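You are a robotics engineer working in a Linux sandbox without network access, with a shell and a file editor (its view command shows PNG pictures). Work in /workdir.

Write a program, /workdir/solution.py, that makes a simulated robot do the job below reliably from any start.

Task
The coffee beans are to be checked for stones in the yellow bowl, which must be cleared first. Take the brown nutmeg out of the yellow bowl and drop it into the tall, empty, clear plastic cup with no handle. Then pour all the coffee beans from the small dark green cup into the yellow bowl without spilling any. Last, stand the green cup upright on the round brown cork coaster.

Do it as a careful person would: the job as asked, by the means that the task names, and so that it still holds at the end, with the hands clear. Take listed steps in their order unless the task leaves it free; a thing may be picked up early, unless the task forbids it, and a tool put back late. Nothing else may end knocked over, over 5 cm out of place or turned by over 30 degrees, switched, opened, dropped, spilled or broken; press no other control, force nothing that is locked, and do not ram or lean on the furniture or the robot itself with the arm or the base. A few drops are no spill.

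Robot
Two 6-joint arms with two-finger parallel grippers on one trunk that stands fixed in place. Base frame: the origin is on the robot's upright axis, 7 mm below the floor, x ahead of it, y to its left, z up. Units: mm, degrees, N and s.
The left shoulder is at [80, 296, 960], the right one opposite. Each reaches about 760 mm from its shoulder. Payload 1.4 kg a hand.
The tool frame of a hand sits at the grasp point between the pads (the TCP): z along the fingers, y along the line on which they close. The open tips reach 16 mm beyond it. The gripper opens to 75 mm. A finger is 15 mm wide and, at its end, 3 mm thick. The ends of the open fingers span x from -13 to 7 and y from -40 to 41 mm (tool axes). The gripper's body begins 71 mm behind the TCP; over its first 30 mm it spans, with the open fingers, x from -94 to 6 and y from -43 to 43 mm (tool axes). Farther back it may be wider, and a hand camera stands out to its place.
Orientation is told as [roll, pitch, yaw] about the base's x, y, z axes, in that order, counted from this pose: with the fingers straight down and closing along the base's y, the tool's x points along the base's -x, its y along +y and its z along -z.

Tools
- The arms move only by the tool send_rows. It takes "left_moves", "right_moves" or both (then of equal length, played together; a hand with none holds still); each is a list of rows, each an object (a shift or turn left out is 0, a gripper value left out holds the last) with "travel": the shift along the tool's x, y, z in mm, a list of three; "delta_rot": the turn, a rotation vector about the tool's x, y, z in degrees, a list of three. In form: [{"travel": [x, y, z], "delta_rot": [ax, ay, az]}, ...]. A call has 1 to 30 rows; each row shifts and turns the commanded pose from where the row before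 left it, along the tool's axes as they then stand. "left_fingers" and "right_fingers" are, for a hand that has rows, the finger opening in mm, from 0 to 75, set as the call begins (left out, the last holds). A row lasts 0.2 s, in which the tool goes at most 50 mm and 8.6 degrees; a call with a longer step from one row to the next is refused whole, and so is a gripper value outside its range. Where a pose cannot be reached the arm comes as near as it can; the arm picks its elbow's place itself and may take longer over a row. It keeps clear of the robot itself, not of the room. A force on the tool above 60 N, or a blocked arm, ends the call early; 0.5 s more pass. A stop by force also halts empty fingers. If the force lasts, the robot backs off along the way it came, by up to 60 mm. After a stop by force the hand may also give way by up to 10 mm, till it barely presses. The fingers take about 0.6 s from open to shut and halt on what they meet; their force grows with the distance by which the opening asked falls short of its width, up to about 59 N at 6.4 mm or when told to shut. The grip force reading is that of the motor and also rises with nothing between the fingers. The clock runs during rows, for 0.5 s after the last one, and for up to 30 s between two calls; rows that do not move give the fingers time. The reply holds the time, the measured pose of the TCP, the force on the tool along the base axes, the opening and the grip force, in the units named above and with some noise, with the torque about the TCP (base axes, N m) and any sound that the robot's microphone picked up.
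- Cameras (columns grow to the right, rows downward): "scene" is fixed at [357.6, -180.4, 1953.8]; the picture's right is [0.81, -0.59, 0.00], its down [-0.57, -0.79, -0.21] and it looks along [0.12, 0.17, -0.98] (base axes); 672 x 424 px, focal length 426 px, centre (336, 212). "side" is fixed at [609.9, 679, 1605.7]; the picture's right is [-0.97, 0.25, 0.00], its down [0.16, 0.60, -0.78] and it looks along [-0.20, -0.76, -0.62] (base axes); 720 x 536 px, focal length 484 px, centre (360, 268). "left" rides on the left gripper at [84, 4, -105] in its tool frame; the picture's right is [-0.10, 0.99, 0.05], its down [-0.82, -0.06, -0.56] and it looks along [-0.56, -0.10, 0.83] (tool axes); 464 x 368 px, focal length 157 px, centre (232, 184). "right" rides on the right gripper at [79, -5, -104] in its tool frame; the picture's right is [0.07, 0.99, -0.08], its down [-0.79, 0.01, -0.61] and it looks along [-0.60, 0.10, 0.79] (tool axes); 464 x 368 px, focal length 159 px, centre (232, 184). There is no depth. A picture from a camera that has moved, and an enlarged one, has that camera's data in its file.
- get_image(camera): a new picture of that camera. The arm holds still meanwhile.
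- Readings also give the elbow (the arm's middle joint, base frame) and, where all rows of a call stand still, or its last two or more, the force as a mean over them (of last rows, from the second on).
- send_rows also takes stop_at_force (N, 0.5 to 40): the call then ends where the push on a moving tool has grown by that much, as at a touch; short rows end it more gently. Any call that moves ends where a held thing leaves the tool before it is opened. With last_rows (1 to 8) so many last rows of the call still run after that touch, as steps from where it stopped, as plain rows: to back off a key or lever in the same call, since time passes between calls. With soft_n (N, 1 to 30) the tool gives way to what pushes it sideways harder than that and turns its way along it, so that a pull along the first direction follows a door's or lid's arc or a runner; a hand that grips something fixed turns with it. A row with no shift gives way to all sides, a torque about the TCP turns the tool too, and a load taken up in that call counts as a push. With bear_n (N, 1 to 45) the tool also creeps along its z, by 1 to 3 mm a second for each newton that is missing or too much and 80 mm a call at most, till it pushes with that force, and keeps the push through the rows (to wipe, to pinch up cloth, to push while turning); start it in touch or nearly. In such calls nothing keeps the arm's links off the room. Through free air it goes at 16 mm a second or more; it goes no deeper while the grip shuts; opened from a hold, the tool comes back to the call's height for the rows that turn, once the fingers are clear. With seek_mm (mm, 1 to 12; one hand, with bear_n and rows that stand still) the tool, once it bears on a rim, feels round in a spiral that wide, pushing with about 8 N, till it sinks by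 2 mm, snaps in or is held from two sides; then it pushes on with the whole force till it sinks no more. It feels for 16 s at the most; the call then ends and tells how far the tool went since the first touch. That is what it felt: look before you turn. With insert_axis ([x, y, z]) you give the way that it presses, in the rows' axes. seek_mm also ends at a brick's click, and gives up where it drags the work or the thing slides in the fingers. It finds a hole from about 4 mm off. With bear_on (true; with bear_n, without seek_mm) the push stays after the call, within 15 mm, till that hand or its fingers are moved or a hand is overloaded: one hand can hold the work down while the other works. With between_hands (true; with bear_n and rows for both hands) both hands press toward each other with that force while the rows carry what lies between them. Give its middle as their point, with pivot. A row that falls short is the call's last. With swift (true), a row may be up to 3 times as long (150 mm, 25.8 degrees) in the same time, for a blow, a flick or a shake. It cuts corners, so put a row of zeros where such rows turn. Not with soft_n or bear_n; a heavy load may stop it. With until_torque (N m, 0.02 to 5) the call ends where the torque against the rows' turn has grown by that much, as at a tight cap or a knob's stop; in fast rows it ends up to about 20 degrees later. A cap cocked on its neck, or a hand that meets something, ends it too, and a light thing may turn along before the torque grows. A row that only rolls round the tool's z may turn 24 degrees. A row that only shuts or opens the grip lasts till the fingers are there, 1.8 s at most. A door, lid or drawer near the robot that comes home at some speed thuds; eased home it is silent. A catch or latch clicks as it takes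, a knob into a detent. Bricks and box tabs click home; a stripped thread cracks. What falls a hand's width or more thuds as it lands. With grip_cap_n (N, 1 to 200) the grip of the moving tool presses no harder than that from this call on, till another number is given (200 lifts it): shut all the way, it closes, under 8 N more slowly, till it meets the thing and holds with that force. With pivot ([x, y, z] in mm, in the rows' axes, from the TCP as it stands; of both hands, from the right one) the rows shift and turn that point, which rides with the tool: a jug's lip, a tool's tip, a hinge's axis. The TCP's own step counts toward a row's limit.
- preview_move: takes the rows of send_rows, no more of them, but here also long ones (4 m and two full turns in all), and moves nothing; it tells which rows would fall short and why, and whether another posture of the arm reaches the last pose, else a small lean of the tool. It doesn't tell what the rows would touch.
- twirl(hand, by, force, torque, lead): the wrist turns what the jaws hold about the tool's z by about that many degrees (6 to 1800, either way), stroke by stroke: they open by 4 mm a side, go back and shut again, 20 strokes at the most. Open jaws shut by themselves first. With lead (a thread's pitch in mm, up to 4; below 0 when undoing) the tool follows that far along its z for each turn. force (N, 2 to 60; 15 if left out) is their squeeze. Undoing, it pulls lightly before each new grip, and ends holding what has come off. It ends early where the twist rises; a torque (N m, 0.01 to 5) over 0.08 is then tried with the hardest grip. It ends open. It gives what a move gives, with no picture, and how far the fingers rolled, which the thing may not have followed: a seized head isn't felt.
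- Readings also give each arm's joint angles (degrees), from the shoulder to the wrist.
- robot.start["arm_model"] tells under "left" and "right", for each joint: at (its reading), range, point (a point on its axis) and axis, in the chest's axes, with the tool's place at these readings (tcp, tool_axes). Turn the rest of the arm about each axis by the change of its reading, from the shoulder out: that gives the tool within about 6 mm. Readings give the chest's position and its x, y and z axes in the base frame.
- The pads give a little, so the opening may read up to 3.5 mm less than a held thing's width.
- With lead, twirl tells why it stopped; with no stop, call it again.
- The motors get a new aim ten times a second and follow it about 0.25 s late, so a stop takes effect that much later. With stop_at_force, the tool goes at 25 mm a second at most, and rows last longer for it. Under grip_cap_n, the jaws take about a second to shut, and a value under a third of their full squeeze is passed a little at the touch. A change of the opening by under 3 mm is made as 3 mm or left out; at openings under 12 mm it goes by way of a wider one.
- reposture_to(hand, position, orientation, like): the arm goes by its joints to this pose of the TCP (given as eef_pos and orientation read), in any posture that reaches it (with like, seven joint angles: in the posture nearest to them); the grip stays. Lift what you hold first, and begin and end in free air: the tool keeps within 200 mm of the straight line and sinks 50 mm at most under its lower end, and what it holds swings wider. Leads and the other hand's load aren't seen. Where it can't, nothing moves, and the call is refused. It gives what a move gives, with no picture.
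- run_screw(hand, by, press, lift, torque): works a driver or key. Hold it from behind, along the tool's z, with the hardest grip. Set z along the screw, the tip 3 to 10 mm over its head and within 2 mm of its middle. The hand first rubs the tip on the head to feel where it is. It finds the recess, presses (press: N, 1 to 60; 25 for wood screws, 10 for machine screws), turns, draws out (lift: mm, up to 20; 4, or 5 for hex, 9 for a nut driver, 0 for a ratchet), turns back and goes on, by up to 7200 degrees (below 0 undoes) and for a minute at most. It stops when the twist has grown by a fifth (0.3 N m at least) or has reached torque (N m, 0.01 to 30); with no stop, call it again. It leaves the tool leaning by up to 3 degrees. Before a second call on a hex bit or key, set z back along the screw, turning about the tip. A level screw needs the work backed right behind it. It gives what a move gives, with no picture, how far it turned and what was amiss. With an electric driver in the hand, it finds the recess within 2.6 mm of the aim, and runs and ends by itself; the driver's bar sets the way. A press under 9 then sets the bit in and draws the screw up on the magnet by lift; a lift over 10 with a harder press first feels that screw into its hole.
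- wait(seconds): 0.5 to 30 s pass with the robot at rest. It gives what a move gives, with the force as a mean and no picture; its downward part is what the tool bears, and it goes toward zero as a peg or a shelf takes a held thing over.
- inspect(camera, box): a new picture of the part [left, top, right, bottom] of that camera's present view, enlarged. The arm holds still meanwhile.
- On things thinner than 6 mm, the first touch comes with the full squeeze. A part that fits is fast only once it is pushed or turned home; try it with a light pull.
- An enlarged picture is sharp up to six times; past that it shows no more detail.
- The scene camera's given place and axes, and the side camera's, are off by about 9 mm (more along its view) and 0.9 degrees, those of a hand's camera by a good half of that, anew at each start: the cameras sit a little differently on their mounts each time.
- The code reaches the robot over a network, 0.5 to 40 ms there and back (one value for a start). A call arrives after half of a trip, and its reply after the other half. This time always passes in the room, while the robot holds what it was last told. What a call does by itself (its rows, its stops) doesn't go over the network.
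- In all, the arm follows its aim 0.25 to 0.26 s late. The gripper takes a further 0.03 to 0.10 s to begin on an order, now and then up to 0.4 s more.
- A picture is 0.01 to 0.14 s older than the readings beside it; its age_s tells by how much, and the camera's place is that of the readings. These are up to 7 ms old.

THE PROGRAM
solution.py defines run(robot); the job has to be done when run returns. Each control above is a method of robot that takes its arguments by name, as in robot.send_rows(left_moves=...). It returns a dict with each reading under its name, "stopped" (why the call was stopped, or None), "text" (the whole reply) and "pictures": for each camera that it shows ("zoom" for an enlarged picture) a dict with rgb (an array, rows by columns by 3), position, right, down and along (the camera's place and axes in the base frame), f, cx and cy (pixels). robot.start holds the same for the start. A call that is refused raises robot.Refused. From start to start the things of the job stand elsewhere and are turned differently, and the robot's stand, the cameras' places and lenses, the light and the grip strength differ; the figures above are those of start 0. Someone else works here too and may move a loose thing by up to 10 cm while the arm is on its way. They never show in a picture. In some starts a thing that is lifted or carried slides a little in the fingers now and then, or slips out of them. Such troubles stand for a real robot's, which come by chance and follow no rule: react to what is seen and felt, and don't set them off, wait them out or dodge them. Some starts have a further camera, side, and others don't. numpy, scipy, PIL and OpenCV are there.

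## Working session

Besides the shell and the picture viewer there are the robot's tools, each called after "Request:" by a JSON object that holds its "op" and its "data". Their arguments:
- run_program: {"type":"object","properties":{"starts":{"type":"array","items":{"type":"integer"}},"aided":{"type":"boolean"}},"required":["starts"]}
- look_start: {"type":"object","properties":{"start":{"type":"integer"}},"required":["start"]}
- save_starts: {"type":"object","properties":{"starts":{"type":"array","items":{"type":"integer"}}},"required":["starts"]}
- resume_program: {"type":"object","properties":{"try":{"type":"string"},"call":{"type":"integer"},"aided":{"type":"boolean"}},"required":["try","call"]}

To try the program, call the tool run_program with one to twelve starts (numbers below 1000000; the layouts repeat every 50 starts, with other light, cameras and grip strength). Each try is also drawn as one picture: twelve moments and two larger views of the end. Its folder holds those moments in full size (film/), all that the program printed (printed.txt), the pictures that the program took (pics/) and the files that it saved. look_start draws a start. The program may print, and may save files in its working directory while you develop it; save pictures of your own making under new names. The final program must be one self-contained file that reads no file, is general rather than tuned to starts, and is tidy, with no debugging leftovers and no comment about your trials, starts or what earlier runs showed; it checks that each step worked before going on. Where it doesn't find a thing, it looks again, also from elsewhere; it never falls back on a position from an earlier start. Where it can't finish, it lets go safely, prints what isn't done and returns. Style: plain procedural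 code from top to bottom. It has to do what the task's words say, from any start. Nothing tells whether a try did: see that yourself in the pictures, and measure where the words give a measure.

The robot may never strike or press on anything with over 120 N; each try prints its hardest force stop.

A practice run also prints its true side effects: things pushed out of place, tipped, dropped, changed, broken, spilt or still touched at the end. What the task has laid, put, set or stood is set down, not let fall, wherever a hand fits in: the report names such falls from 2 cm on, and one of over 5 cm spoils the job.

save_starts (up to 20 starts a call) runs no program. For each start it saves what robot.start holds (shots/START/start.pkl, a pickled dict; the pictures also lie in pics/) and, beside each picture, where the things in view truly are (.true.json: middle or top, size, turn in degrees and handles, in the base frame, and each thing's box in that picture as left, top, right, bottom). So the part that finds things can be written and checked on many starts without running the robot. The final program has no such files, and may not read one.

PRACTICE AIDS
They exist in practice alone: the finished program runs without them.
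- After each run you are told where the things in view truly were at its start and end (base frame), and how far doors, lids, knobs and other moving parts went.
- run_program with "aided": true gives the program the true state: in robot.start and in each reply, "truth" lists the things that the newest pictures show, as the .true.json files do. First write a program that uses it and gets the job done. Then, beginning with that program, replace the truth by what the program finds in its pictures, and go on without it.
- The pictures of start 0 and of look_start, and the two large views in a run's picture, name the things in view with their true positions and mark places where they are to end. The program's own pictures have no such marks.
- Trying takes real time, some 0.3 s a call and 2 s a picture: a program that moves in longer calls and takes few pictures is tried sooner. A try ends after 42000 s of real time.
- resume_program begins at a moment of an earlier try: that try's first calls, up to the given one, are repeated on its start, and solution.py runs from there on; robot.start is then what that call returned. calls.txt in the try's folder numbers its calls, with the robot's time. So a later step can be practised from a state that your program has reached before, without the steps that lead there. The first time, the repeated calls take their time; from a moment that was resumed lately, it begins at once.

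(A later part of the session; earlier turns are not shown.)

```bash
cd /workdir/dev && cat steps.py
```

```text
# ---------------------------------------------------------------- finding things

def apart(job, name, other):
    return np.linalg.norm((foot(job, name) - foot(job, other))[:2])


def surroundings(job, name, radius):
    return foot(job, name) + body([(radius, 0.0), (radius, 60.0)])


def landmarks(job, name):
    """A thing and the other round things that stand on the counter."""
    return [name] + [other for other in PROFILES if other != name and other in job["known"]]


def home_pose(job, hand, heading=0, lean=27):
    """The reading at which a hand is drawn back, out of the fixed cameras' way, and its own camera overlooks the counter."""
    return job["arms"][hand]["base"] + [210, 0, 140], attitude(heading, lean)


def go_home(job, hand, heading=0, lean=27):
    home = home_pose(job, hand, heading, lean)
    if len(straight(job["aims"][hand], home)) > 1:
        travel(job, hand, *as_true(job, hand, *home))


def clear_hands(job, heading=0):
    for hand in HANDS:
        if hand != job["holder"] and not holds_nutmeg(job, hand):
            go_home(job, hand, heading)


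def find(job, name):
    """Look for a thing: closely where it was, then all over the counter, with one camera after another."""
    parts = [np.array([580, y, table_height(job)]) + CIRCLE * 240 for y in (0, -300, 300)]
    for camera in ("scene", "side", "right", "left"):
        views = [surroundings(job, name, 170)] * (name in job["known"]) + [None] * (name != "nutmeg") + parts
        for around in [None] if camera in HANDS else views * (camera in job["robot"].start["pictures"]):
            sighting = look(job, camera, landmarks(job, name), around)["shows"].get(name)
            if sighting:
                return sighting
    return None


def search(job, name):
    """Find a thing, if need be with the empty hands out of the fixed cameras' way and turned to look from elsewhere."""
    sighting = find(job, name)
    for heading in (35, -35, 0):
        if sighting is None:
            clear_hands(job, heading)
            sighting = find(job, name)
    return sighting


def raise_hand(job, hand):
    """Bring a hand home by way of the free air straight above it."""
    tcp, axes = job["aims"][hand]
    shoulder = job["arms"][hand]["base"][2]
    risen = (np.r_[tcp[:2], max(tcp[2], shoulder)], axes)
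    leant = (np.r_[tcp[:2], shoulder + 90], attitude(heading_to(job, hand, tcp), 20))
    send(job, hand, straight((tcp, axes), risen) + straight(risen, leant) + straight(leant, home_pose(job, hand)))


def calibrate_mount(job, hand):
    """Learn how the hand camera sits, turning the hand till each fingertip has stood out from its background."""
    tips = {}
    for heading, lean in ((0, 27), (10, 35), (-10, 22), (20, 22), (-20, 35), (0, 45), (30, 30)):
        go_home(job, hand, heading, lean)
        tips.update(sight_tips(job, hand))
        shift = fit_mount(tips.values()) if len(tips) == 3 else None
        if shift is not None:
            job["mounts"][hand] = shift
            break


def survey(job):
    """Raise the hands over the counter, find the things, and learn how the hand cameras sit."""
    for hand in HANDS:
        raise_hand(job, hand)
    look(job, "scene", list(PROFILES))
    for name in ("bowl", "cup", "coaster", "shaker"):
        if name not in job["known"] and not search(job, name):
            return False
    for hand in HANDS:
        calibrate_mount(job, hand)
        look(job, hand, list(PROFILES))
    map_clutter(job, look(job, "scene", landmarks(job, "shaker")))
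    return True


def approach(job, hand, name, planner):
    """Go to a plan's start, look at the thing from there and plan anew, till the plan stands. Gives the plan or None."""
    plan = planner()
    for _ in range(4):
        if plan["cost"] == np.inf or not travel(job, hand, *plan["start"]):
            break
        seen = list(look(job, "scene", landmarks(job, name), surroundings(job, name, 170))["shows"])
        seen += look(job, hand, landmarks(job, name))["shows"]
        if name not in seen and not find(job, name):
            break
        if job["holder"] == hand and not measure_held_cup(job):
            break
        plan = planner()
        if plan["cost"] < np.inf and len(straight(hand_pose(job, hand), plan["start"], 40, 16)) == 1:
            return plan
    return None


def shift_seen(job, hand, name):
    """Look at a thing once more, and tell how far it lies from where it was thought to be, as the hand reads it."""
    before = foot(job, name) - job["mean"][SLOTS[hand]][3:]
    look(job, "scene", landmarks(job, name), surroundings(job, name, 170))
    look(job, hand, landmarks(job, name))
    return np.linalg.norm(foot(job, name) - job["mean"][SLOTS[hand]][3:] - before)


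def rise(job, hand, height):
    tcp, axes = hand_pose(job, hand)
    return move(job, hand, *within_reach(job, hand, tcp + height * UP, axes), within=12)


# ---------------------------------------------------------------- the nutmeg

def holds_nutmeg(job, hand):
    return 9 < opening(job, hand) < 38 and job["reply"][hand + "_grasp_force"] > 3


def find_nutmeg(job, finder):
    """The nutmeg's sighting in the bowl, else wherever the finder sees it, else None."""
    forget(job, "nutmeg", BOWL_FLOOR)
    find(job, "bowl")
    sighting = look(job, "scene", ["nutmeg", "bowl"], surroundings(job, "bowl", 110))["shows"].get("nutmeg") or finder(job, "nutmeg")
    if apart(job, "nutmeg", "bowl") > 60:
        job["heights"]["nutmeg"] = 0.0
    return sighting


def take_nutmeg(job, hand, squared):
    """Grip the nutmeg and lift it. Tells whether it is held."""
    set_fingers(job, hand, NUTMEG_OPENING)
    plan = approach(job, hand, "nutmeg", lambda: plan_nutmeg_grip(job, hand, foot(job, "nutmeg"), squared))
    if plan is None:
        return False
    beside, axes = plan["goal"][0] - foot(job, "nutmeg"), plan["goal"][1]
    if (move(job, hand, *within_reach(job, hand, plan["goal"][0] + 45 * UP, axes), 20, within=12)
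            and shift_seen(job, hand, "nutmeg") < 20
            and move(job, hand, foot(job, "nutmeg") + beside + 22 * UP, axes, within=6)
            and move(job, hand, foot(job, "nutmeg") + beside, axes, 6, corrections=0)):
        set_fingers(job, hand, 0, GRIP_FORCE, rows=5)
    rise(job, hand, 25)
    move(job, hand, *plan["start"], 20, corrections=0)
    return holds_nutmeg(job, hand)


def release_nutmeg(job, hand, plan):
    """Lower the held nutmeg to a plan's goal and let it go there."""
    if plan is None or not holds_nutmeg(job, hand):
        return False
    ready = move(job, hand, *plan["start"], within=10) and move(job, hand, *plan["goal"], within=10) and holds_nutmeg(job, hand)
    if ready:
        set_fingers(job, hand, 42, rows=4)
    move(job, hand, *plan["start"], 15, corrections=0)
    return ready


def drop_nutmeg(job, hand):
    """Let the held nutmeg go at the mouth of the tall clear cup."""
    for _ in range(3):
        if not holds_nutmeg(job, hand) or not search(job, "shaker"):
            break
        if release_nutmeg(job, hand, approach(job, hand, "shaker", lambda: plan_drop(job, hand))):
            return True
    return False


def put_nutmeg_back(job, hand):
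    """Lay the held nutmeg on the floor of the bowl."""
    plan = approach(job, hand, "bowl", lambda: plan_nutmeg_grip(job, hand, foot(job, "bowl") + (BOWL_FLOOR + 3) * UP, 0))
    return release_nutmeg(job, hand, plan)


def nutmeg_in_shaker(job):
    """Tells whether the nutmeg shows on the floor of the tall clear cup."""
    forget(job, "nutmeg", BOWL_FLOOR)
    for camera in [camera for camera in ("scene", "side") if camera in job["robot"].start["pictures"]]:
        seen = look(job, camera, ["shaker", "nutmeg"], surroundings(job, "shaker", 60))["shows"]
        if "nutmeg" in seen and apart(job, "nutmeg", "shaker") < 42:
            return True
    return False


def clear_bowl(job):
    """Take the nutmeg out of the bowl and drop it into the tall clear cup."""
    dropped = False
    for _ in range(7):
        # The cup's frosted wall can hide the nutmeg: let go at its mouth and seen nowhere else, it is inside.
        sighting = find_nutmeg(job, find if dropped else search)
        if sighting is None:
            break
        find(job, "shaker")
        if apart(job, "nutmeg", "shaker") < 42:
            return True
        costs = [plan_nutmeg_grip(job, hand, foot(job, "nutmeg"), sighting["turn"])["cost"] + plan_drop(job, hand)["cost"] for hand in HANDS]
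        hand = HANDS[np.argmin(costs)]
        if take_nutmeg(job, hand, sighting["turn"]):
            dropped = drop_nutmeg(job, hand)
        if holds_nutmeg(job, hand) and not put_nutmeg_back(job, hand):
            break
        go_home(job, hand)
        if dropped and nutmeg_in_shaker(job):
            break
    return dropped


# ---------------------------------------------------------------- taking the green cup and setting it down

def held_cup_picture(job):
    """An enlarged picture of the held cup, and the pose in which the cup is expected."""
    hand, held = job["holder"], job["held"]
    tcp, axes = hand_pose(job, hand)
    expected = np.r_[tcp + axes @ held[:3], axes @ held[3:]]
    picture = prepared(job, hand, shoot(job, hand, placed([(55, -15), (55, 80)], expected)))
    return dict(picture, hidden=hand_shadow(job, hand, picture, False)), expected


def holds_cup(job):
    """Tells whether the cup is in the fingers. If it has left them, they open and rise clear of it."""
    hand = job["holder"]
    if hand and not 50 < opening(job, hand) < 73.5:
        job["holder"] = job["held"] = None
        set_fingers(job, hand, 75)
        rise(job, hand, 60)
        find(job, "cup")
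    return job["holder"] is not None


def measure_held_cup(job):
    """See how the cup sits in the fingers, as it may slide there. Tells whether it is still held."""
    if not holds_cup(job):
        return False
    picture, expected = held_cup_picture(job)
    tcp, axes = hand_pose(job, job["holder"])
    for contour in coloured_patches(picture, "cup", expected[2])[:1]:
        fit = fit_outline(picture, "cup", contour, unit(expected[3:]), 0.1)
        if fit and fit["match"] > 0.9 and abs(fit["fill"] - 1) < 0.04:
            seen = np.r_[axes.T @ (fit["pose"][:3] - tcp), axes.T @ unit(fit["pose"][3:])]
            change = seen - job["held"]
            slid = change[:3] + 49 * change[3:]
            if abs(slid[1]) < 2.5 and abs(change[4]) < 0.07 and np.linalg.norm(slid) < 14:
                job["held"] = job["held"] + 0.7 * change * [1, 0, 1, 1, 0, 1]
                job["held"][3:] = unit(job["held"][3:])
    return True


def take_cup(job, hand, held):
    """Grip the standing cup and lift it. Tells whether it is held."""
    set_fingers(job, hand, 75)
    plan = approach(job, hand, "cup", lambda: plan_standing(job, hand, held, foot(job, "cup")))
    if plan is None:
        return False
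    tcp, axes = plan["goal"]
    for back, leeway in ((48, 25), (0, 12)):
        there = move(job, hand, tcp - back * axes[:, 2], axes, within=8, corrections=0)
        look(job, hand, ["cup"], surroundings(job, "cup", 62))["shows"] or look(job, hand, ["cup"])
        tcp = foot(job, "cup") - axes @ held[:3]
        if not there or np.linalg.norm(tcp - back * axes[:, 2] - hand_pose(job, hand)[0]) > leeway + 8:
            back_off(job, hand, 50 - back)
            return False
        move(job, hand, tcp - back * axes[:, 2], axes)
    set_fingers(job, hand, 0, GRIP_FORCE, rows=5)
    tcp, axes = hand_pose(job, hand)
    job["holder"], job["held"] = hand, np.r_[axes.T @ (foot(job, "cup") - tcp), axes.T @ UP] * [1, 0, 1, 1, 0, 1]
    forget(job, "cup")
    if holds_cup(job):
        rise(job, hand, 28)
    return measure_held_cup(job)


def back_off(job, hand, length):
    """Draw the open fingers back along themselves, then upward."""
    tcp, axes = hand_pose(job, hand)
    move(job, hand, tcp - length * axes[:, 2] + 4 * UP, axes, 8, corrections=0)
    move(job, hand, *within_reach(job, hand, tcp - (length + 10) * axes[:, 2] + 40 * UP, axes), 15, corrections=0)


def lower_and_let_go(job, level):
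    """Lower the held cup onto a level till it sinks no more, and let go. Tells whether it came to rest there."""
    hand = job["holder"]
    tcp, axes = as_true(job, hand, *job["aims"][hand])
    above = hand_pose(job, hand)[0][2] + (axes @ job["held"][:3])[2] - table_height(job) - level
    move(job, hand, tcp - above * UP, axes, 4, corrections=0)
    for depth in above + np.arange(4, 29, 4):
        before = hand_pose(job, hand)[0][2]
        move(job, hand, tcp - depth * UP, axes, 2.5, corrections=0)
        if not holds_cup(job):
            break
        if before - hand_pose(job, hand)[0][2] < 1.2 and hand_pose(job, hand)[0][2] > tcp[2] - depth + 3:
            set_fingers(job, hand, 75, rows=3)
            job["holder"], job["held"], job["heights"]["cup"] = None, None, level
            job["aims"][hand] = read_pose(job["reply"], hand)
            back_off(job, hand, 50)
            look(job, hand, landmarks(job, "cup"))
            return True
    rise(job, hand, 40)
    return False


def set_cup_down(job, spot=None):
    """Stand the held cup on a spot of the counter, or else on the coaster, and let go."""
    hand = job["holder"]

    def planner():
        return plan_standing(job, hand, job["held"], foot(job, "coaster") + COASTER_TOP * UP if spot is None else spot)

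    plan = approach(job, hand, "coaster" if spot is None else "bowl", planner)
    if plan is None or not move(job, hand, plan["goal"][0] + 18 * UP, plan["goal"][1], 15, within=6):
        return False
    return lower_and_let_go(job, COASTER_TOP if spot is None else 0.0)


def all_grips():
    return [(0, hand, grip_pose(*grip)) for hand in HANDS for grip in POURING_GRIPS + REACHING_GRIPS]


def choose_grip(job, options):
    """The cheapest of some (cost, hand, grip) with which the cup can be taken where it stands; None if there is none."""
    priced = [(cost + plan_standing(job, hand, held, foot(job, "cup"))["cost"], hand, held) for cost, hand, held in options]
    return min((option for option in priced if option[0] < np.inf), key=lambda option: option[0], default=None)


def choose_stopover(job, hand, held, options):
    """Cost and place of the best spot to stand the cup on, so that it can be taken anew with one of some (cost, hand, grip)."""
    spots = free_spots(job)
    origin = hand_pose(job, hand)[0] if job["holder"] else foot(job, "cup")
    cost = standing_poses(job, hand, held, spots)[0].min(1) + 0.04 * np.linalg.norm(spots - origin, axis=1)
    cost += np.min([price + standing_poses(job, taker, grip, spots)[0].min(1) for price, taker, grip in options], 0)
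    return cost.min(), spots[cost.argmin()]


def park_cup(job, options):
    """Stand the held cup on the bare counter, where it can be taken anew with one of some (cost, hand, grip)."""
    return set_cup_down(job, choose_stopover(job, job["holder"], job["held"], options)[1])


def get_cup(job, options):
    """Take the cup with one of some (cost, hand, grip); where none will do, bring it nearer instead."""
    choice = choose_grip(job, options)
    if choice is None or choice[0] > min(option[0] for option in options) + 60:
        carrier = choose_grip(job, all_grips())
        cost = choose_stopover(job, *carrier[1:], options)[0] if carrier else np.inf
        if cost < np.inf and (choice is None or carrier[0] + cost + 20 < choice[0]):
            if take_cup(job, *carrier[1:]):
                park_cup(job, options)
            return False
    return choice is not None and take_cup(job, *choice[1:])


# ---------------------------------------------------------------- the beans and the coaster

def pour(job):
    """Tip the held cup slowly over the bowl and back again. Tells whether it went all the way."""
    hand = job["holder"]
    plan = approach(job, hand, "bowl", lambda: plan_pour(job, hand, job["held"]))
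    if plan is None or not move(job, hand, *plan["poses"][0], within=8):
        return False
    bowl, early, late = foot(job, "bowl"), plan["poses"][:22], plan["poses"][21:]
    poured = follow(job, hand, early[::3]) and shift_seen(job, hand, "bowl") < 20
    if poured:
        late = [(tcp + foot(job, "bowl") - bowl, axes) for tcp, axes in late]
        poured = follow(job, hand, late[:12:2] + late[12:] + late[-1:] * 6) and follow(job, hand, late[::-4])
    if holds_cup(job):
        travel(job, hand, *plan["start"])
    return poured


def beans_left(job):
    """Hold the cup upright over where it stood, and see whether beans show in it."""
    hand = job["holder"]
    plan = plan_standing(job, hand, job["held"], foot(job, "cup"))
    if plan["cost"] == np.inf or not travel(job, hand, *within_reach(job, hand, plan["goal"][0] + 45 * UP, plan["goal"][1])):
        return False
    picture, expected = held_cup_picture(job)
    return angle_between(picture["position"] - expected[:3], expected[3:]) < 25 and bean_area(picture, expected) > 25


def pour_beans(job):
    """Pour all the beans from the green cup into the bowl."""
    pours = 0
    for _ in range(9):
        clear_hands(job)
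        if not search(job, "bowl") or not (holds_cup(job) or search(job, "cup")):
            break
        held = grip_pose(*POURING_GRIPS[0])
        options = [(plan_pour(job, hand, held)["cost"] + 15 * (hand == "right"), hand, held) for hand in HANDS]
        if job["holder"] and plan_pour(job, job["holder"], job["held"])["cost"] == np.inf:
            park_cup(job, options)
        elif (job["holder"] or get_cup(job, options)) and pour(job) and holds_cup(job):
            pours += 1
            if not beans_left(job):
                return True
            if pours == 3:
                print("Not sure that the green cup is empty: something dark still shows in it after three pours.")
                return True
    return False


def off_centre(job):
    """How far the standing cup is from the middle of the coaster."""
    for camera in [camera for camera in ("scene", "side") if camera in job["robot"].start["pictures"]]:
        picture = look(job, camera, landmarks(job, "cup"), surroundings(job, "cup", 130))
        if "cup" in picture["shows"]:
            middle = sight_under(picture, foot(job, "cup"), PROFILES["coaster"][0][0] * job["mean"][SLOTS["coaster"]][2])
            if middle is not None:
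                job["mean"][SLOTS["coaster"]][:2] = middle[:2]
                break
    return apart(job, "cup", "coaster")


def stand_cup(job):
    """Stand the green cup upright on the middle of the coaster."""
    for attempt in range(9):
        if holds_cup(job):
            find(job, "coaster")
        else:
            clear_hands(job)
            if not search(job, "cup"):
                break
            if off_centre(job) < 12 + attempt and job["heights"]["cup"] > 0:
                return True
        spot = foot(job, "coaster") + COASTER_TOP * UP
        options = [(plan_standing(job, hand, held, spot)["cost"], hand, held) for _, hand, held in all_grips()]
        if job["holder"] or get_cup(job, options):
            if plan_standing(job, job["holder"], job["held"], spot)["cost"] < min(option[0] for option in options) + 60:
                set_cup_down(job)
            else:
                park_cup(job, options)
    return False


def let_go(job):
    """Set down whatever is still held, and take the hands away."""
    for _ in range(3):
        if holds_cup(job):
            park_cup(job, all_grips())
        for hand in HANDS:
            if holds_nutmeg(job, hand):
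                put_nutmeg_back(job, hand)
    clear_hands(job)


def run(robot):
    job = new_job(robot)
    steps = [(survey, "finding the bowl, the two cups and the coaster"),
             (clear_bowl, "moving the nutmeg from the bowl into the tall clear cup"),
             (pour_beans, "pouring the beans into the bowl"),
             (stand_cup, "standing the green cup on the coaster")]
    try:
        while steps and steps[0][0](job):
            steps.pop(0)
    except robot.Refused as refusal:
        print("A call was refused:", refusal)
        for hand in HANDS:
            job["aims"][hand] = job["sent"][hand] = read_pose(job["reply"], hand)
    if steps:
        print("Not done:", "; ".join(what for _, what in steps))
    let_go(job)
```

```bash
cd /workdir && ls -d tries/* runs/* 2>/dev/null | tail -5; cat dev/lg.sh; cat dev/show.py; ls $(ls -d */019_start1012* | head -1) $(ls -d */019_start1012* | head -1)/film
```

```text
runs/017_start247
runs/017_start249
runs/018_start305
runs/019_start1012
runs/019_start1016
cat /workdir/runs/$1*/log.txt | sed "s/{'.*_fingers': /{/; s/, 'grip_cap_n'//; s/<function.*> )//; s/  */ /g; s/\[ /[/g" | cut -c1-${2:-190}
exec(open('off.py').read())
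ns=list(map(int,sys.argv[4:]));ims=[]
for e in pics(sys.argv[1]):
    if e['n'] in ns:
        im=e['pic']['rgb'].copy();cv2.putText(im,f"{e['n']} {e['cam']}",(3,18),0,.6,(255,0,0),2);ims.append(im)
grid(ims,int(sys.argv[2]),int(sys.argv[3]))
runs/019_start1012:
calls.txt
film
film.png
log.txt
pics
pics.pkl
printed.txt
rows.pkl
solution.py

runs/019_start1012/film:
00_0s.png
01_5s.png
02_16s.png
03_37s.png
04_43s.png
05_62s.png
06_82s.png
07_105s.png
08_118s.png
09_141s.png
10_150s.png
11_169s.png
```

```bash
cd /workdir/dev && cat act.py
```

```text
# ---------------------------------------------------------------- moving

GRIP_FORCE = 30
FRICTION = np.array([0.22, 0.0, 0.4, 0.37, 0.33, 0.27])  # degrees by which each joint trails its aim
FRICTION_BY_REACH = np.array([0, 1.7, 0, 0, 0, 0])  # this and the sags: degrees for each metre of lever
ARM_SAG = np.array([0, 0.4, -0.2, 0, 0, 0])
HAND_SAG = np.array([0, 0, 0, 0.9, 0.9, 0])
CUP_SAG = np.array([0, 0.8, 0.45, 5.5, 3.2, 0])
FINGER_TIP = np.array([7.0, 1.0, 16.0])  # a shut finger's corner nearest the hand camera, in tool axes


def table_height(job):
    return job["mean"][0]


def as_true(job, hand, tcp, axes):
    """The true tool poses that go with readings, as far as the cameras tell."""
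    error = job["mean"][SLOTS[hand]]
    return tcp + error[3:], turn(error[:3]) @ axes


def hand_pose(job, hand):
    return as_true(job, hand, *read_pose(job["reply"], hand))


def as_read(job, hand, tcp, axes):
    """The readings that go with true tool poses."""
    error = job["mean"][SLOTS[hand]]
    return tcp - error[3:], turn(error[:3]).T @ axes


def slack(job, hand, tcp, axes):
    return arm_slack(job["arms"][hand], *as_read(job, hand, tcp, axes))


def opening(job, hand):
    return job["reply"][hand + "_width"]


def straight(start, goal, mm=30.0, degrees=6.0):
    """Poses along a straight line, no farther apart than given."""
    twist = turn_of(start[1].T @ goal[1])
    count = int(max(np.linalg.norm(goal[0] - start[0]) / mm, np.linalg.norm(twist) / degrees)) + 1
    return [(start[0] + (goal[0] - start[0]) * k / count, start[1] @ turn(twist * k / count)) for k in range(1, count + 1)]


def motor_aim(job, hand, pose):
    """The aim that brings the tool to a reading: ahead of it by what friction holds back, above it by what the load pulls down."""
    arm = job["arms"][hand]
    angles, _, (_, cuff, _, _) = solve_arm(arm, *pose)
    job["leads"][hand] = np.clip(job["leads"][hand] + (angles - solve_arm(arm, *job["aims"][hand])[0]) / 0.1, -1, 1)
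    job["aims"][hand] = pose
    reach = np.linalg.norm((cuff - arm["base"])[:2]) / 1000
    levers = np.degrees(tool_pose(arm, angles)[0] - tool_pose(arm, angles + np.eye(6))[0])[:, 2] / 1000
    sag = reach * ARM_SAG + levers * (HAND_SAG + CUP_SAG * (job["holder"] == hand))
    angles = angles + job["leads"][hand] * (FRICTION + reach * FRICTION_BY_REACH) - sag
    angles[2] = max(angles[2], arm["zero"][2] + 5)
    tcp, axes = tool_pose(arm, np.clip(angles, arm["range"][:, 0] + 0.5, arm["range"][:, 1] - 0.5))
    return tcp[0], axes[0]


def send(job, hand, poses, **options):
    """Lead the tool through poses given as readings. Tells whether it got through unstopped."""
    rows = []
    for pose in poses:
        for tcp, axes in straight(job["sent"][hand], motor_aim(job, hand, pose), 48.0, 8.4):
            last_tcp, last_axes = job["sent"][hand]
            rows.append({"travel": (last_axes.T @ (tcp - last_tcp)).tolist(), "delta_rot": turn_of(last_axes.T @ axes).tolist()})
            job["sent"][hand] = tcp, axes
    for first in range(0, len(rows), 30):
        reply = job["reply"] = job["robot"].send_rows(**{hand + "_moves": rows[first:first + 30]}, **options)
        if reply["stopped"] or "out of reach" in reply["text"]:
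            job["aims"][hand] = job["sent"][hand] = read_pose(reply, hand)
            return False
    return True


def follow(job, hand, poses):
    """Lead the tool through true poses."""
    return send(job, hand, [as_read(job, hand, *pose) for pose in poses])


def move(job, hand, tcp, axes, mm=10.0, within=3.5, corrections=3):
    """Go straight to a pose, by so many mm a row, and work off what is left. Tells whether the tool got there."""
    going = follow(job, hand, straight(as_true(job, hand, *job["aims"][hand]), (tcp, axes), mm))
    outward = unit((tcp - job["arms"][hand]["base"]) * [1, 1, 0])
    stretched = np.clip(1.2 - solve_arm(job["arms"][hand], *job["aims"][hand])[1] / 40, 0, 1)
    offset = np.zeros(3)
    for _ in range(corrections):
        miss = tcp - hand_pose(job, hand)[0]
        miss -= stretched * (miss @ outward) * outward  # a stretched arm answers a small step outward with a jump in height
        if not going or np.linalg.norm(miss * [2, 2, 1]) < within:
            break
        offset = np.clip(offset + 0.7 * miss, -12, 12)
        going = follow(job, hand, [(tcp + offset, axes)])
    return going and np.linalg.norm(tcp - hand_pose(job, hand)[0]) < within + 9


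def set_fingers(job, hand, width, force=200, rows=2):
    send(job, hand, [job["aims"][hand]] * rows, **{hand + "_fingers": width}, grip_cap_n=force)
    return opening(job, hand)


# ---------------------------------------------------------------- looking

def hand_shadow(job, hand, picture, with_cup):
    """The pixels of a hand camera that its own gripper covers, with a margin."""
    tcp, axes = hand_pose(job, hand)
    half = opening(job, hand) / 2
    finger = np.array([[9, -2, 18], [9, 5, 18], [-8, -2, 18], [-8, 5, 18], [9, -2, -58], [9, 32, -45], [-95, -2, -48], [-95, 32, -48]])
    slide = np.array([[x, y, z] for x in (9, -95) for y in (-half - 32, half + 32) for z in (-54, -70)])
    parts = [(finger + [0, half, 0]) * [1, side, 1] for side in (-1, 1)] + [slide]
    if with_cup:
        parts.append(placed(np.add(PROFILES["cup"], [2, 0]), job["held"]))
    return np.any([hull_mask(picture, project(picture, tcp + part @ axes.T)) for part in parts], 0)


def arms_shadow(job, picture, margin):
    """The pixels of a fixed camera that the arms cover, with a margin in mm."""
    mask = np.zeros(picture["rgb"].shape[:2], np.uint8)
    for hand in HANDS:
        middles, radii = robot_balls(job, hand, *hand_pose(job, hand), tool_balls(job, hand))
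        sizes = (radii + margin) * picture["f"] / np.maximum((middles - picture["position"]) @ picture["along"], 100)
        for pixel, size in zip(np.clip(project(picture, middles), -9999, 9999), sizes):
            cv2.circle(mask, (int(pixel[0]), int(pixel[1])), int(size), 1, -1)
    return mask > 0


def located(job, camera, raw):
    """A picture with its camera's place corrected by what is known of its errors."""
    pivot = raw["position"]
    if camera in HANDS:
        pivot, axes = read_pose(job["reply"], camera)
        raw = dict(raw, position=raw["position"] + axes @ job["mounts"][camera])
    return dict(corrected(raw, job["mean"][SLOTS[camera]], pivot), pivot=pivot)


def shoot(job, camera, around=None):
    """A new picture as the camera gives it: the whole view, or enlarged round some points."""
    robot = job["robot"]
    if around is not None:
        view = robot.start["pictures"][camera]
        if camera in HANDS:
            (old_tcp, old_axes), (tcp, axes) = read_pose(robot.start, camera), read_pose(job["reply"], camera)
            view = corrected(view, np.r_[turn_of(axes @ old_axes.T), tcp - old_tcp], old_tcp)
        pixels = project(located(job, camera, view), around)
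        full = np.array(view["rgb"].shape[1::-1], float)
        size = full * max((np.ptp(pixels, axis=0) / full).max(), 1 / 6)
        if size[0] < 0.9 * full[0]:
            corner = np.clip((pixels.min(0) + pixels.max(0) - size) / 2, 0, full - size)
            return robot.inspect(camera=camera, box=[int(v) for v in np.r_[corner, corner + size]])["pictures"]["zoom"]
    return robot.get_image(camera=camera)["pictures"][camera]


def prepared(job, camera, raw):
    picture = located(job, camera, raw)
    picture["hsv"] = true_colours(picture, table_height(job))
    picture["hidden"] = hand_shadow(job, camera, picture, job["holder"] == camera) if camera in HANDS else arms_shadow(job, picture, 8)
    return picture


def foot(job, name):
    """The middle of a thing's foot."""
    return np.r_[job["mean"][SLOTS[name]][:2], table_height(job) + job["heights"][name]]


def loosened(covariance, slot, spreads):
    extra = np.zeros(len(covariance))
    extra[SLOTS[slot]] = np.square(spreads)
    return covariance + np.diag(extra)


def forget(job, name, height=0.0):
    """Take it that a thing may be anywhere."""
    job["known"].discard(name)
    job["heights"][name] = height
    job["covariance"] = loosened(job["covariance"], name, [300, 300, 0])


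def reconcile(job, camera, pivot, sightings):
    """Update the estimate by the likeliest account of a picture: all stands as before, or a thing was moved or badly seen."""
    accounts = [(*fuse(job["mean"], job["covariance"], camera, pivot, sightings, job["heights"]), sightings)]
    for name in sightings if accounts[0][2] > 20 else ():
        free = loosened(job["covariance"], name, [80, 80, 0])
        mean, covariance, cost = fuse(job["mean"], free, camera, pivot, sightings, job["heights"])
        accounts.append((mean, covariance, cost + 14, sightings))
        others = {other: fit for other, fit in sightings.items() if other != name}
        free = sum(loosened(0 * free, other, [80, 80, 0]) for other in others) + job["covariance"]
        for before, price in ((job["covariance"], 35), (free, 50)):
            mean, covariance, cost = fuse(job["mean"], before, camera, pivot, others, job["heights"])
            accounts.append((mean, covariance, cost + price, others))
    if len(accounts) > 4:
        free = sum(loosened(0 * free, name, [80, 80, 0]) for name in sightings) + job["covariance"]
        mean, covariance, cost = fuse(job["mean"], free, camera, pivot, sightings, job["heights"])
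        accounts.append((mean, covariance, cost + 28, sightings))
    job["mean"], job["covariance"], _, trusted = min(accounts, key=lambda account: account[2])
    return trusted


def look(job, camera, names, around=None):
    """Take a picture and update the estimate from it. Gives the located picture, with the names of what it shows."""
    raw = shoot(job, camera, around)
    covariance = job["covariance"]
    if camera in HANDS:
        tcp, axes = read_pose(job["reply"], camera)
        gone = np.linalg.norm(tcp - job["looked_from"][camera][0])
        turned = np.linalg.norm(turn_of(axes.T @ job["looked_from"][camera][1]))
        drift = np.repeat([0.1 + 0.002 * gone + 0.025 * turned, 0.7 + 0.02 * gone + 0.07 * turned], 3)
        covariance = loosened(covariance, camera, drift)
        job["looked_from"][camera] = (tcp, axes)
    spread = np.sqrt(np.diag(covariance))
    doubt = (3 * spread[SLOTS[camera]][5] + 2 * spread[0], 3 * np.radians(spread[SLOTS[camera]][:2].max()))
    picture = prepared(job, camera, raw)
    sightings = {name: sight(picture, name, table_height(job) + job["heights"][name], doubt) for name in names}
    sightings = {name: fit for name, fit in sightings.items()
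                 if fit and job["counter"][map_cell(fit["pose"])] > 0 and (name not in job["known"] or np.linalg.norm((fit["pose"][:3] - foot(job, name))[:2]) < 180)}
    for name in sightings:
        covariance = loosened(covariance, name, [1.5, 1.5, 0.002])
    job["covariance"] = covariance
    if sightings:
        sightings = reconcile(job, camera, picture["pivot"], sightings)
    job["known"].update(sightings)
    return dict(picture, **located(job, camera, raw), shows=sightings)


def find_tip(picture, other, point):
    """A fingertip's pixel in a picture, given another in which that finger stands elsewhere; None if unclear."""
    near, behind = (cv2.GaussianBlur(p["rgb"].astype(np.float32), (0, 0), 0.8).max(2) + 8 for p in (picture, other))
    behind = sample(behind, project(other, other["position"] + 500 * rays(picture, pixel_grid(picture)))) + 1
    ratio = near / behind
    ratio /= np.median(ratio[:len(ratio) // 4])
    expected, reach = project(picture, point), 0.13 * picture["f"]
    window = (np.abs(pixel_grid(picture) - expected - [0, reach / 2]) < [reach, 1.5 * reach]).all(-1)
    patches = blobs(window & (ratio < 0.72), 0.05 * reach ** 2)
    if not patches:
        return None
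    top = patches[0][patches[0][:, 1] <= patches[0][:, 1].min() + 1]
    tip = np.array([top[:, 0].mean(), top[:, 1].min() - 0.5])
    backdrop = sample(behind, tip + CIRCLE[:, :2] * 0.15 * reach)
    return tip if backdrop.min() > 70 and np.abs(tip - expected).max() < 0.9 * reach else None


def sight_tips(job, hand):
    """The fingertips that the hand camera can make out, shut and open: for each the picture, its place, the tool axes and its pixel."""
    sights = []
    for width in (0, 75):
        half = set_fingers(job, hand, width) / 2
        tcp, axes = hand_pose(job, hand)
        picture = located(job, hand, shoot(job, hand, tcp + np.array([[7, -58, 16], [7, 58, 16]]) @ axes.T))
        for side in (-1, 1) if width else (0,):
            sights.append((picture, tcp + axes @ ((FINGER_TIP + [0, half, 0]) * [1, side, 1]), axes))
    pixels = [find_tip(picture, sights[0 if k else 1][0], tip) for k, (picture, tip, _) in enumerate(sights)]
    return {k: (*sights[k], pixel) for k, pixel in enumerate(pixels) if pixel is not None}


def fit_mount(tips):
    """The shift of a hand camera, in tool axes, that explains where it sees the fingertips; None if none does."""
    def misfit(shift):
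        return np.ravel([(project(picture, tip - axes @ shift) - pixel) / picture["f"] for picture, tip, axes, pixel in tips])

    fit = least_squares(misfit, np.zeros(3))
    return fit.x if np.abs(fit.fun).max() < 0.009 and np.linalg.norm(fit.x) < 18 else None


def new_job(robot):
    """Everything that the steps share: the arms, their aims, the last reply and the estimate."""
    arms = {hand: build_arm(robot.start, hand) for hand in HANDS}
    poses = {hand: read_pose(robot.start, hand) for hand in HANDS}
    mean, covariance = first_belief(arms["left"]["base"][2])
    return {"robot": robot, "reply": robot.start, "arms": arms, "aims": dict(poses), "sent": dict(poses),
            "leads": {hand: np.zeros(6) for hand in HANDS}, "looked_from": dict(poses),
            "mounts": {hand: np.zeros(3) for hand in HANDS}, "mean": mean, "covariance": covariance,
            "heights": dict.fromkeys(THINGS, 0.0), "known": set(), "clutter": [], "counter": np.ones(MAP_CELLS.shape[:2]), "holder": None, "held": None}


def heading_to(job, hand, point):
    way = point - job["arms"][hand]["base"]
    return np.degrees(np.arctan2(way[1], way[0]))
```

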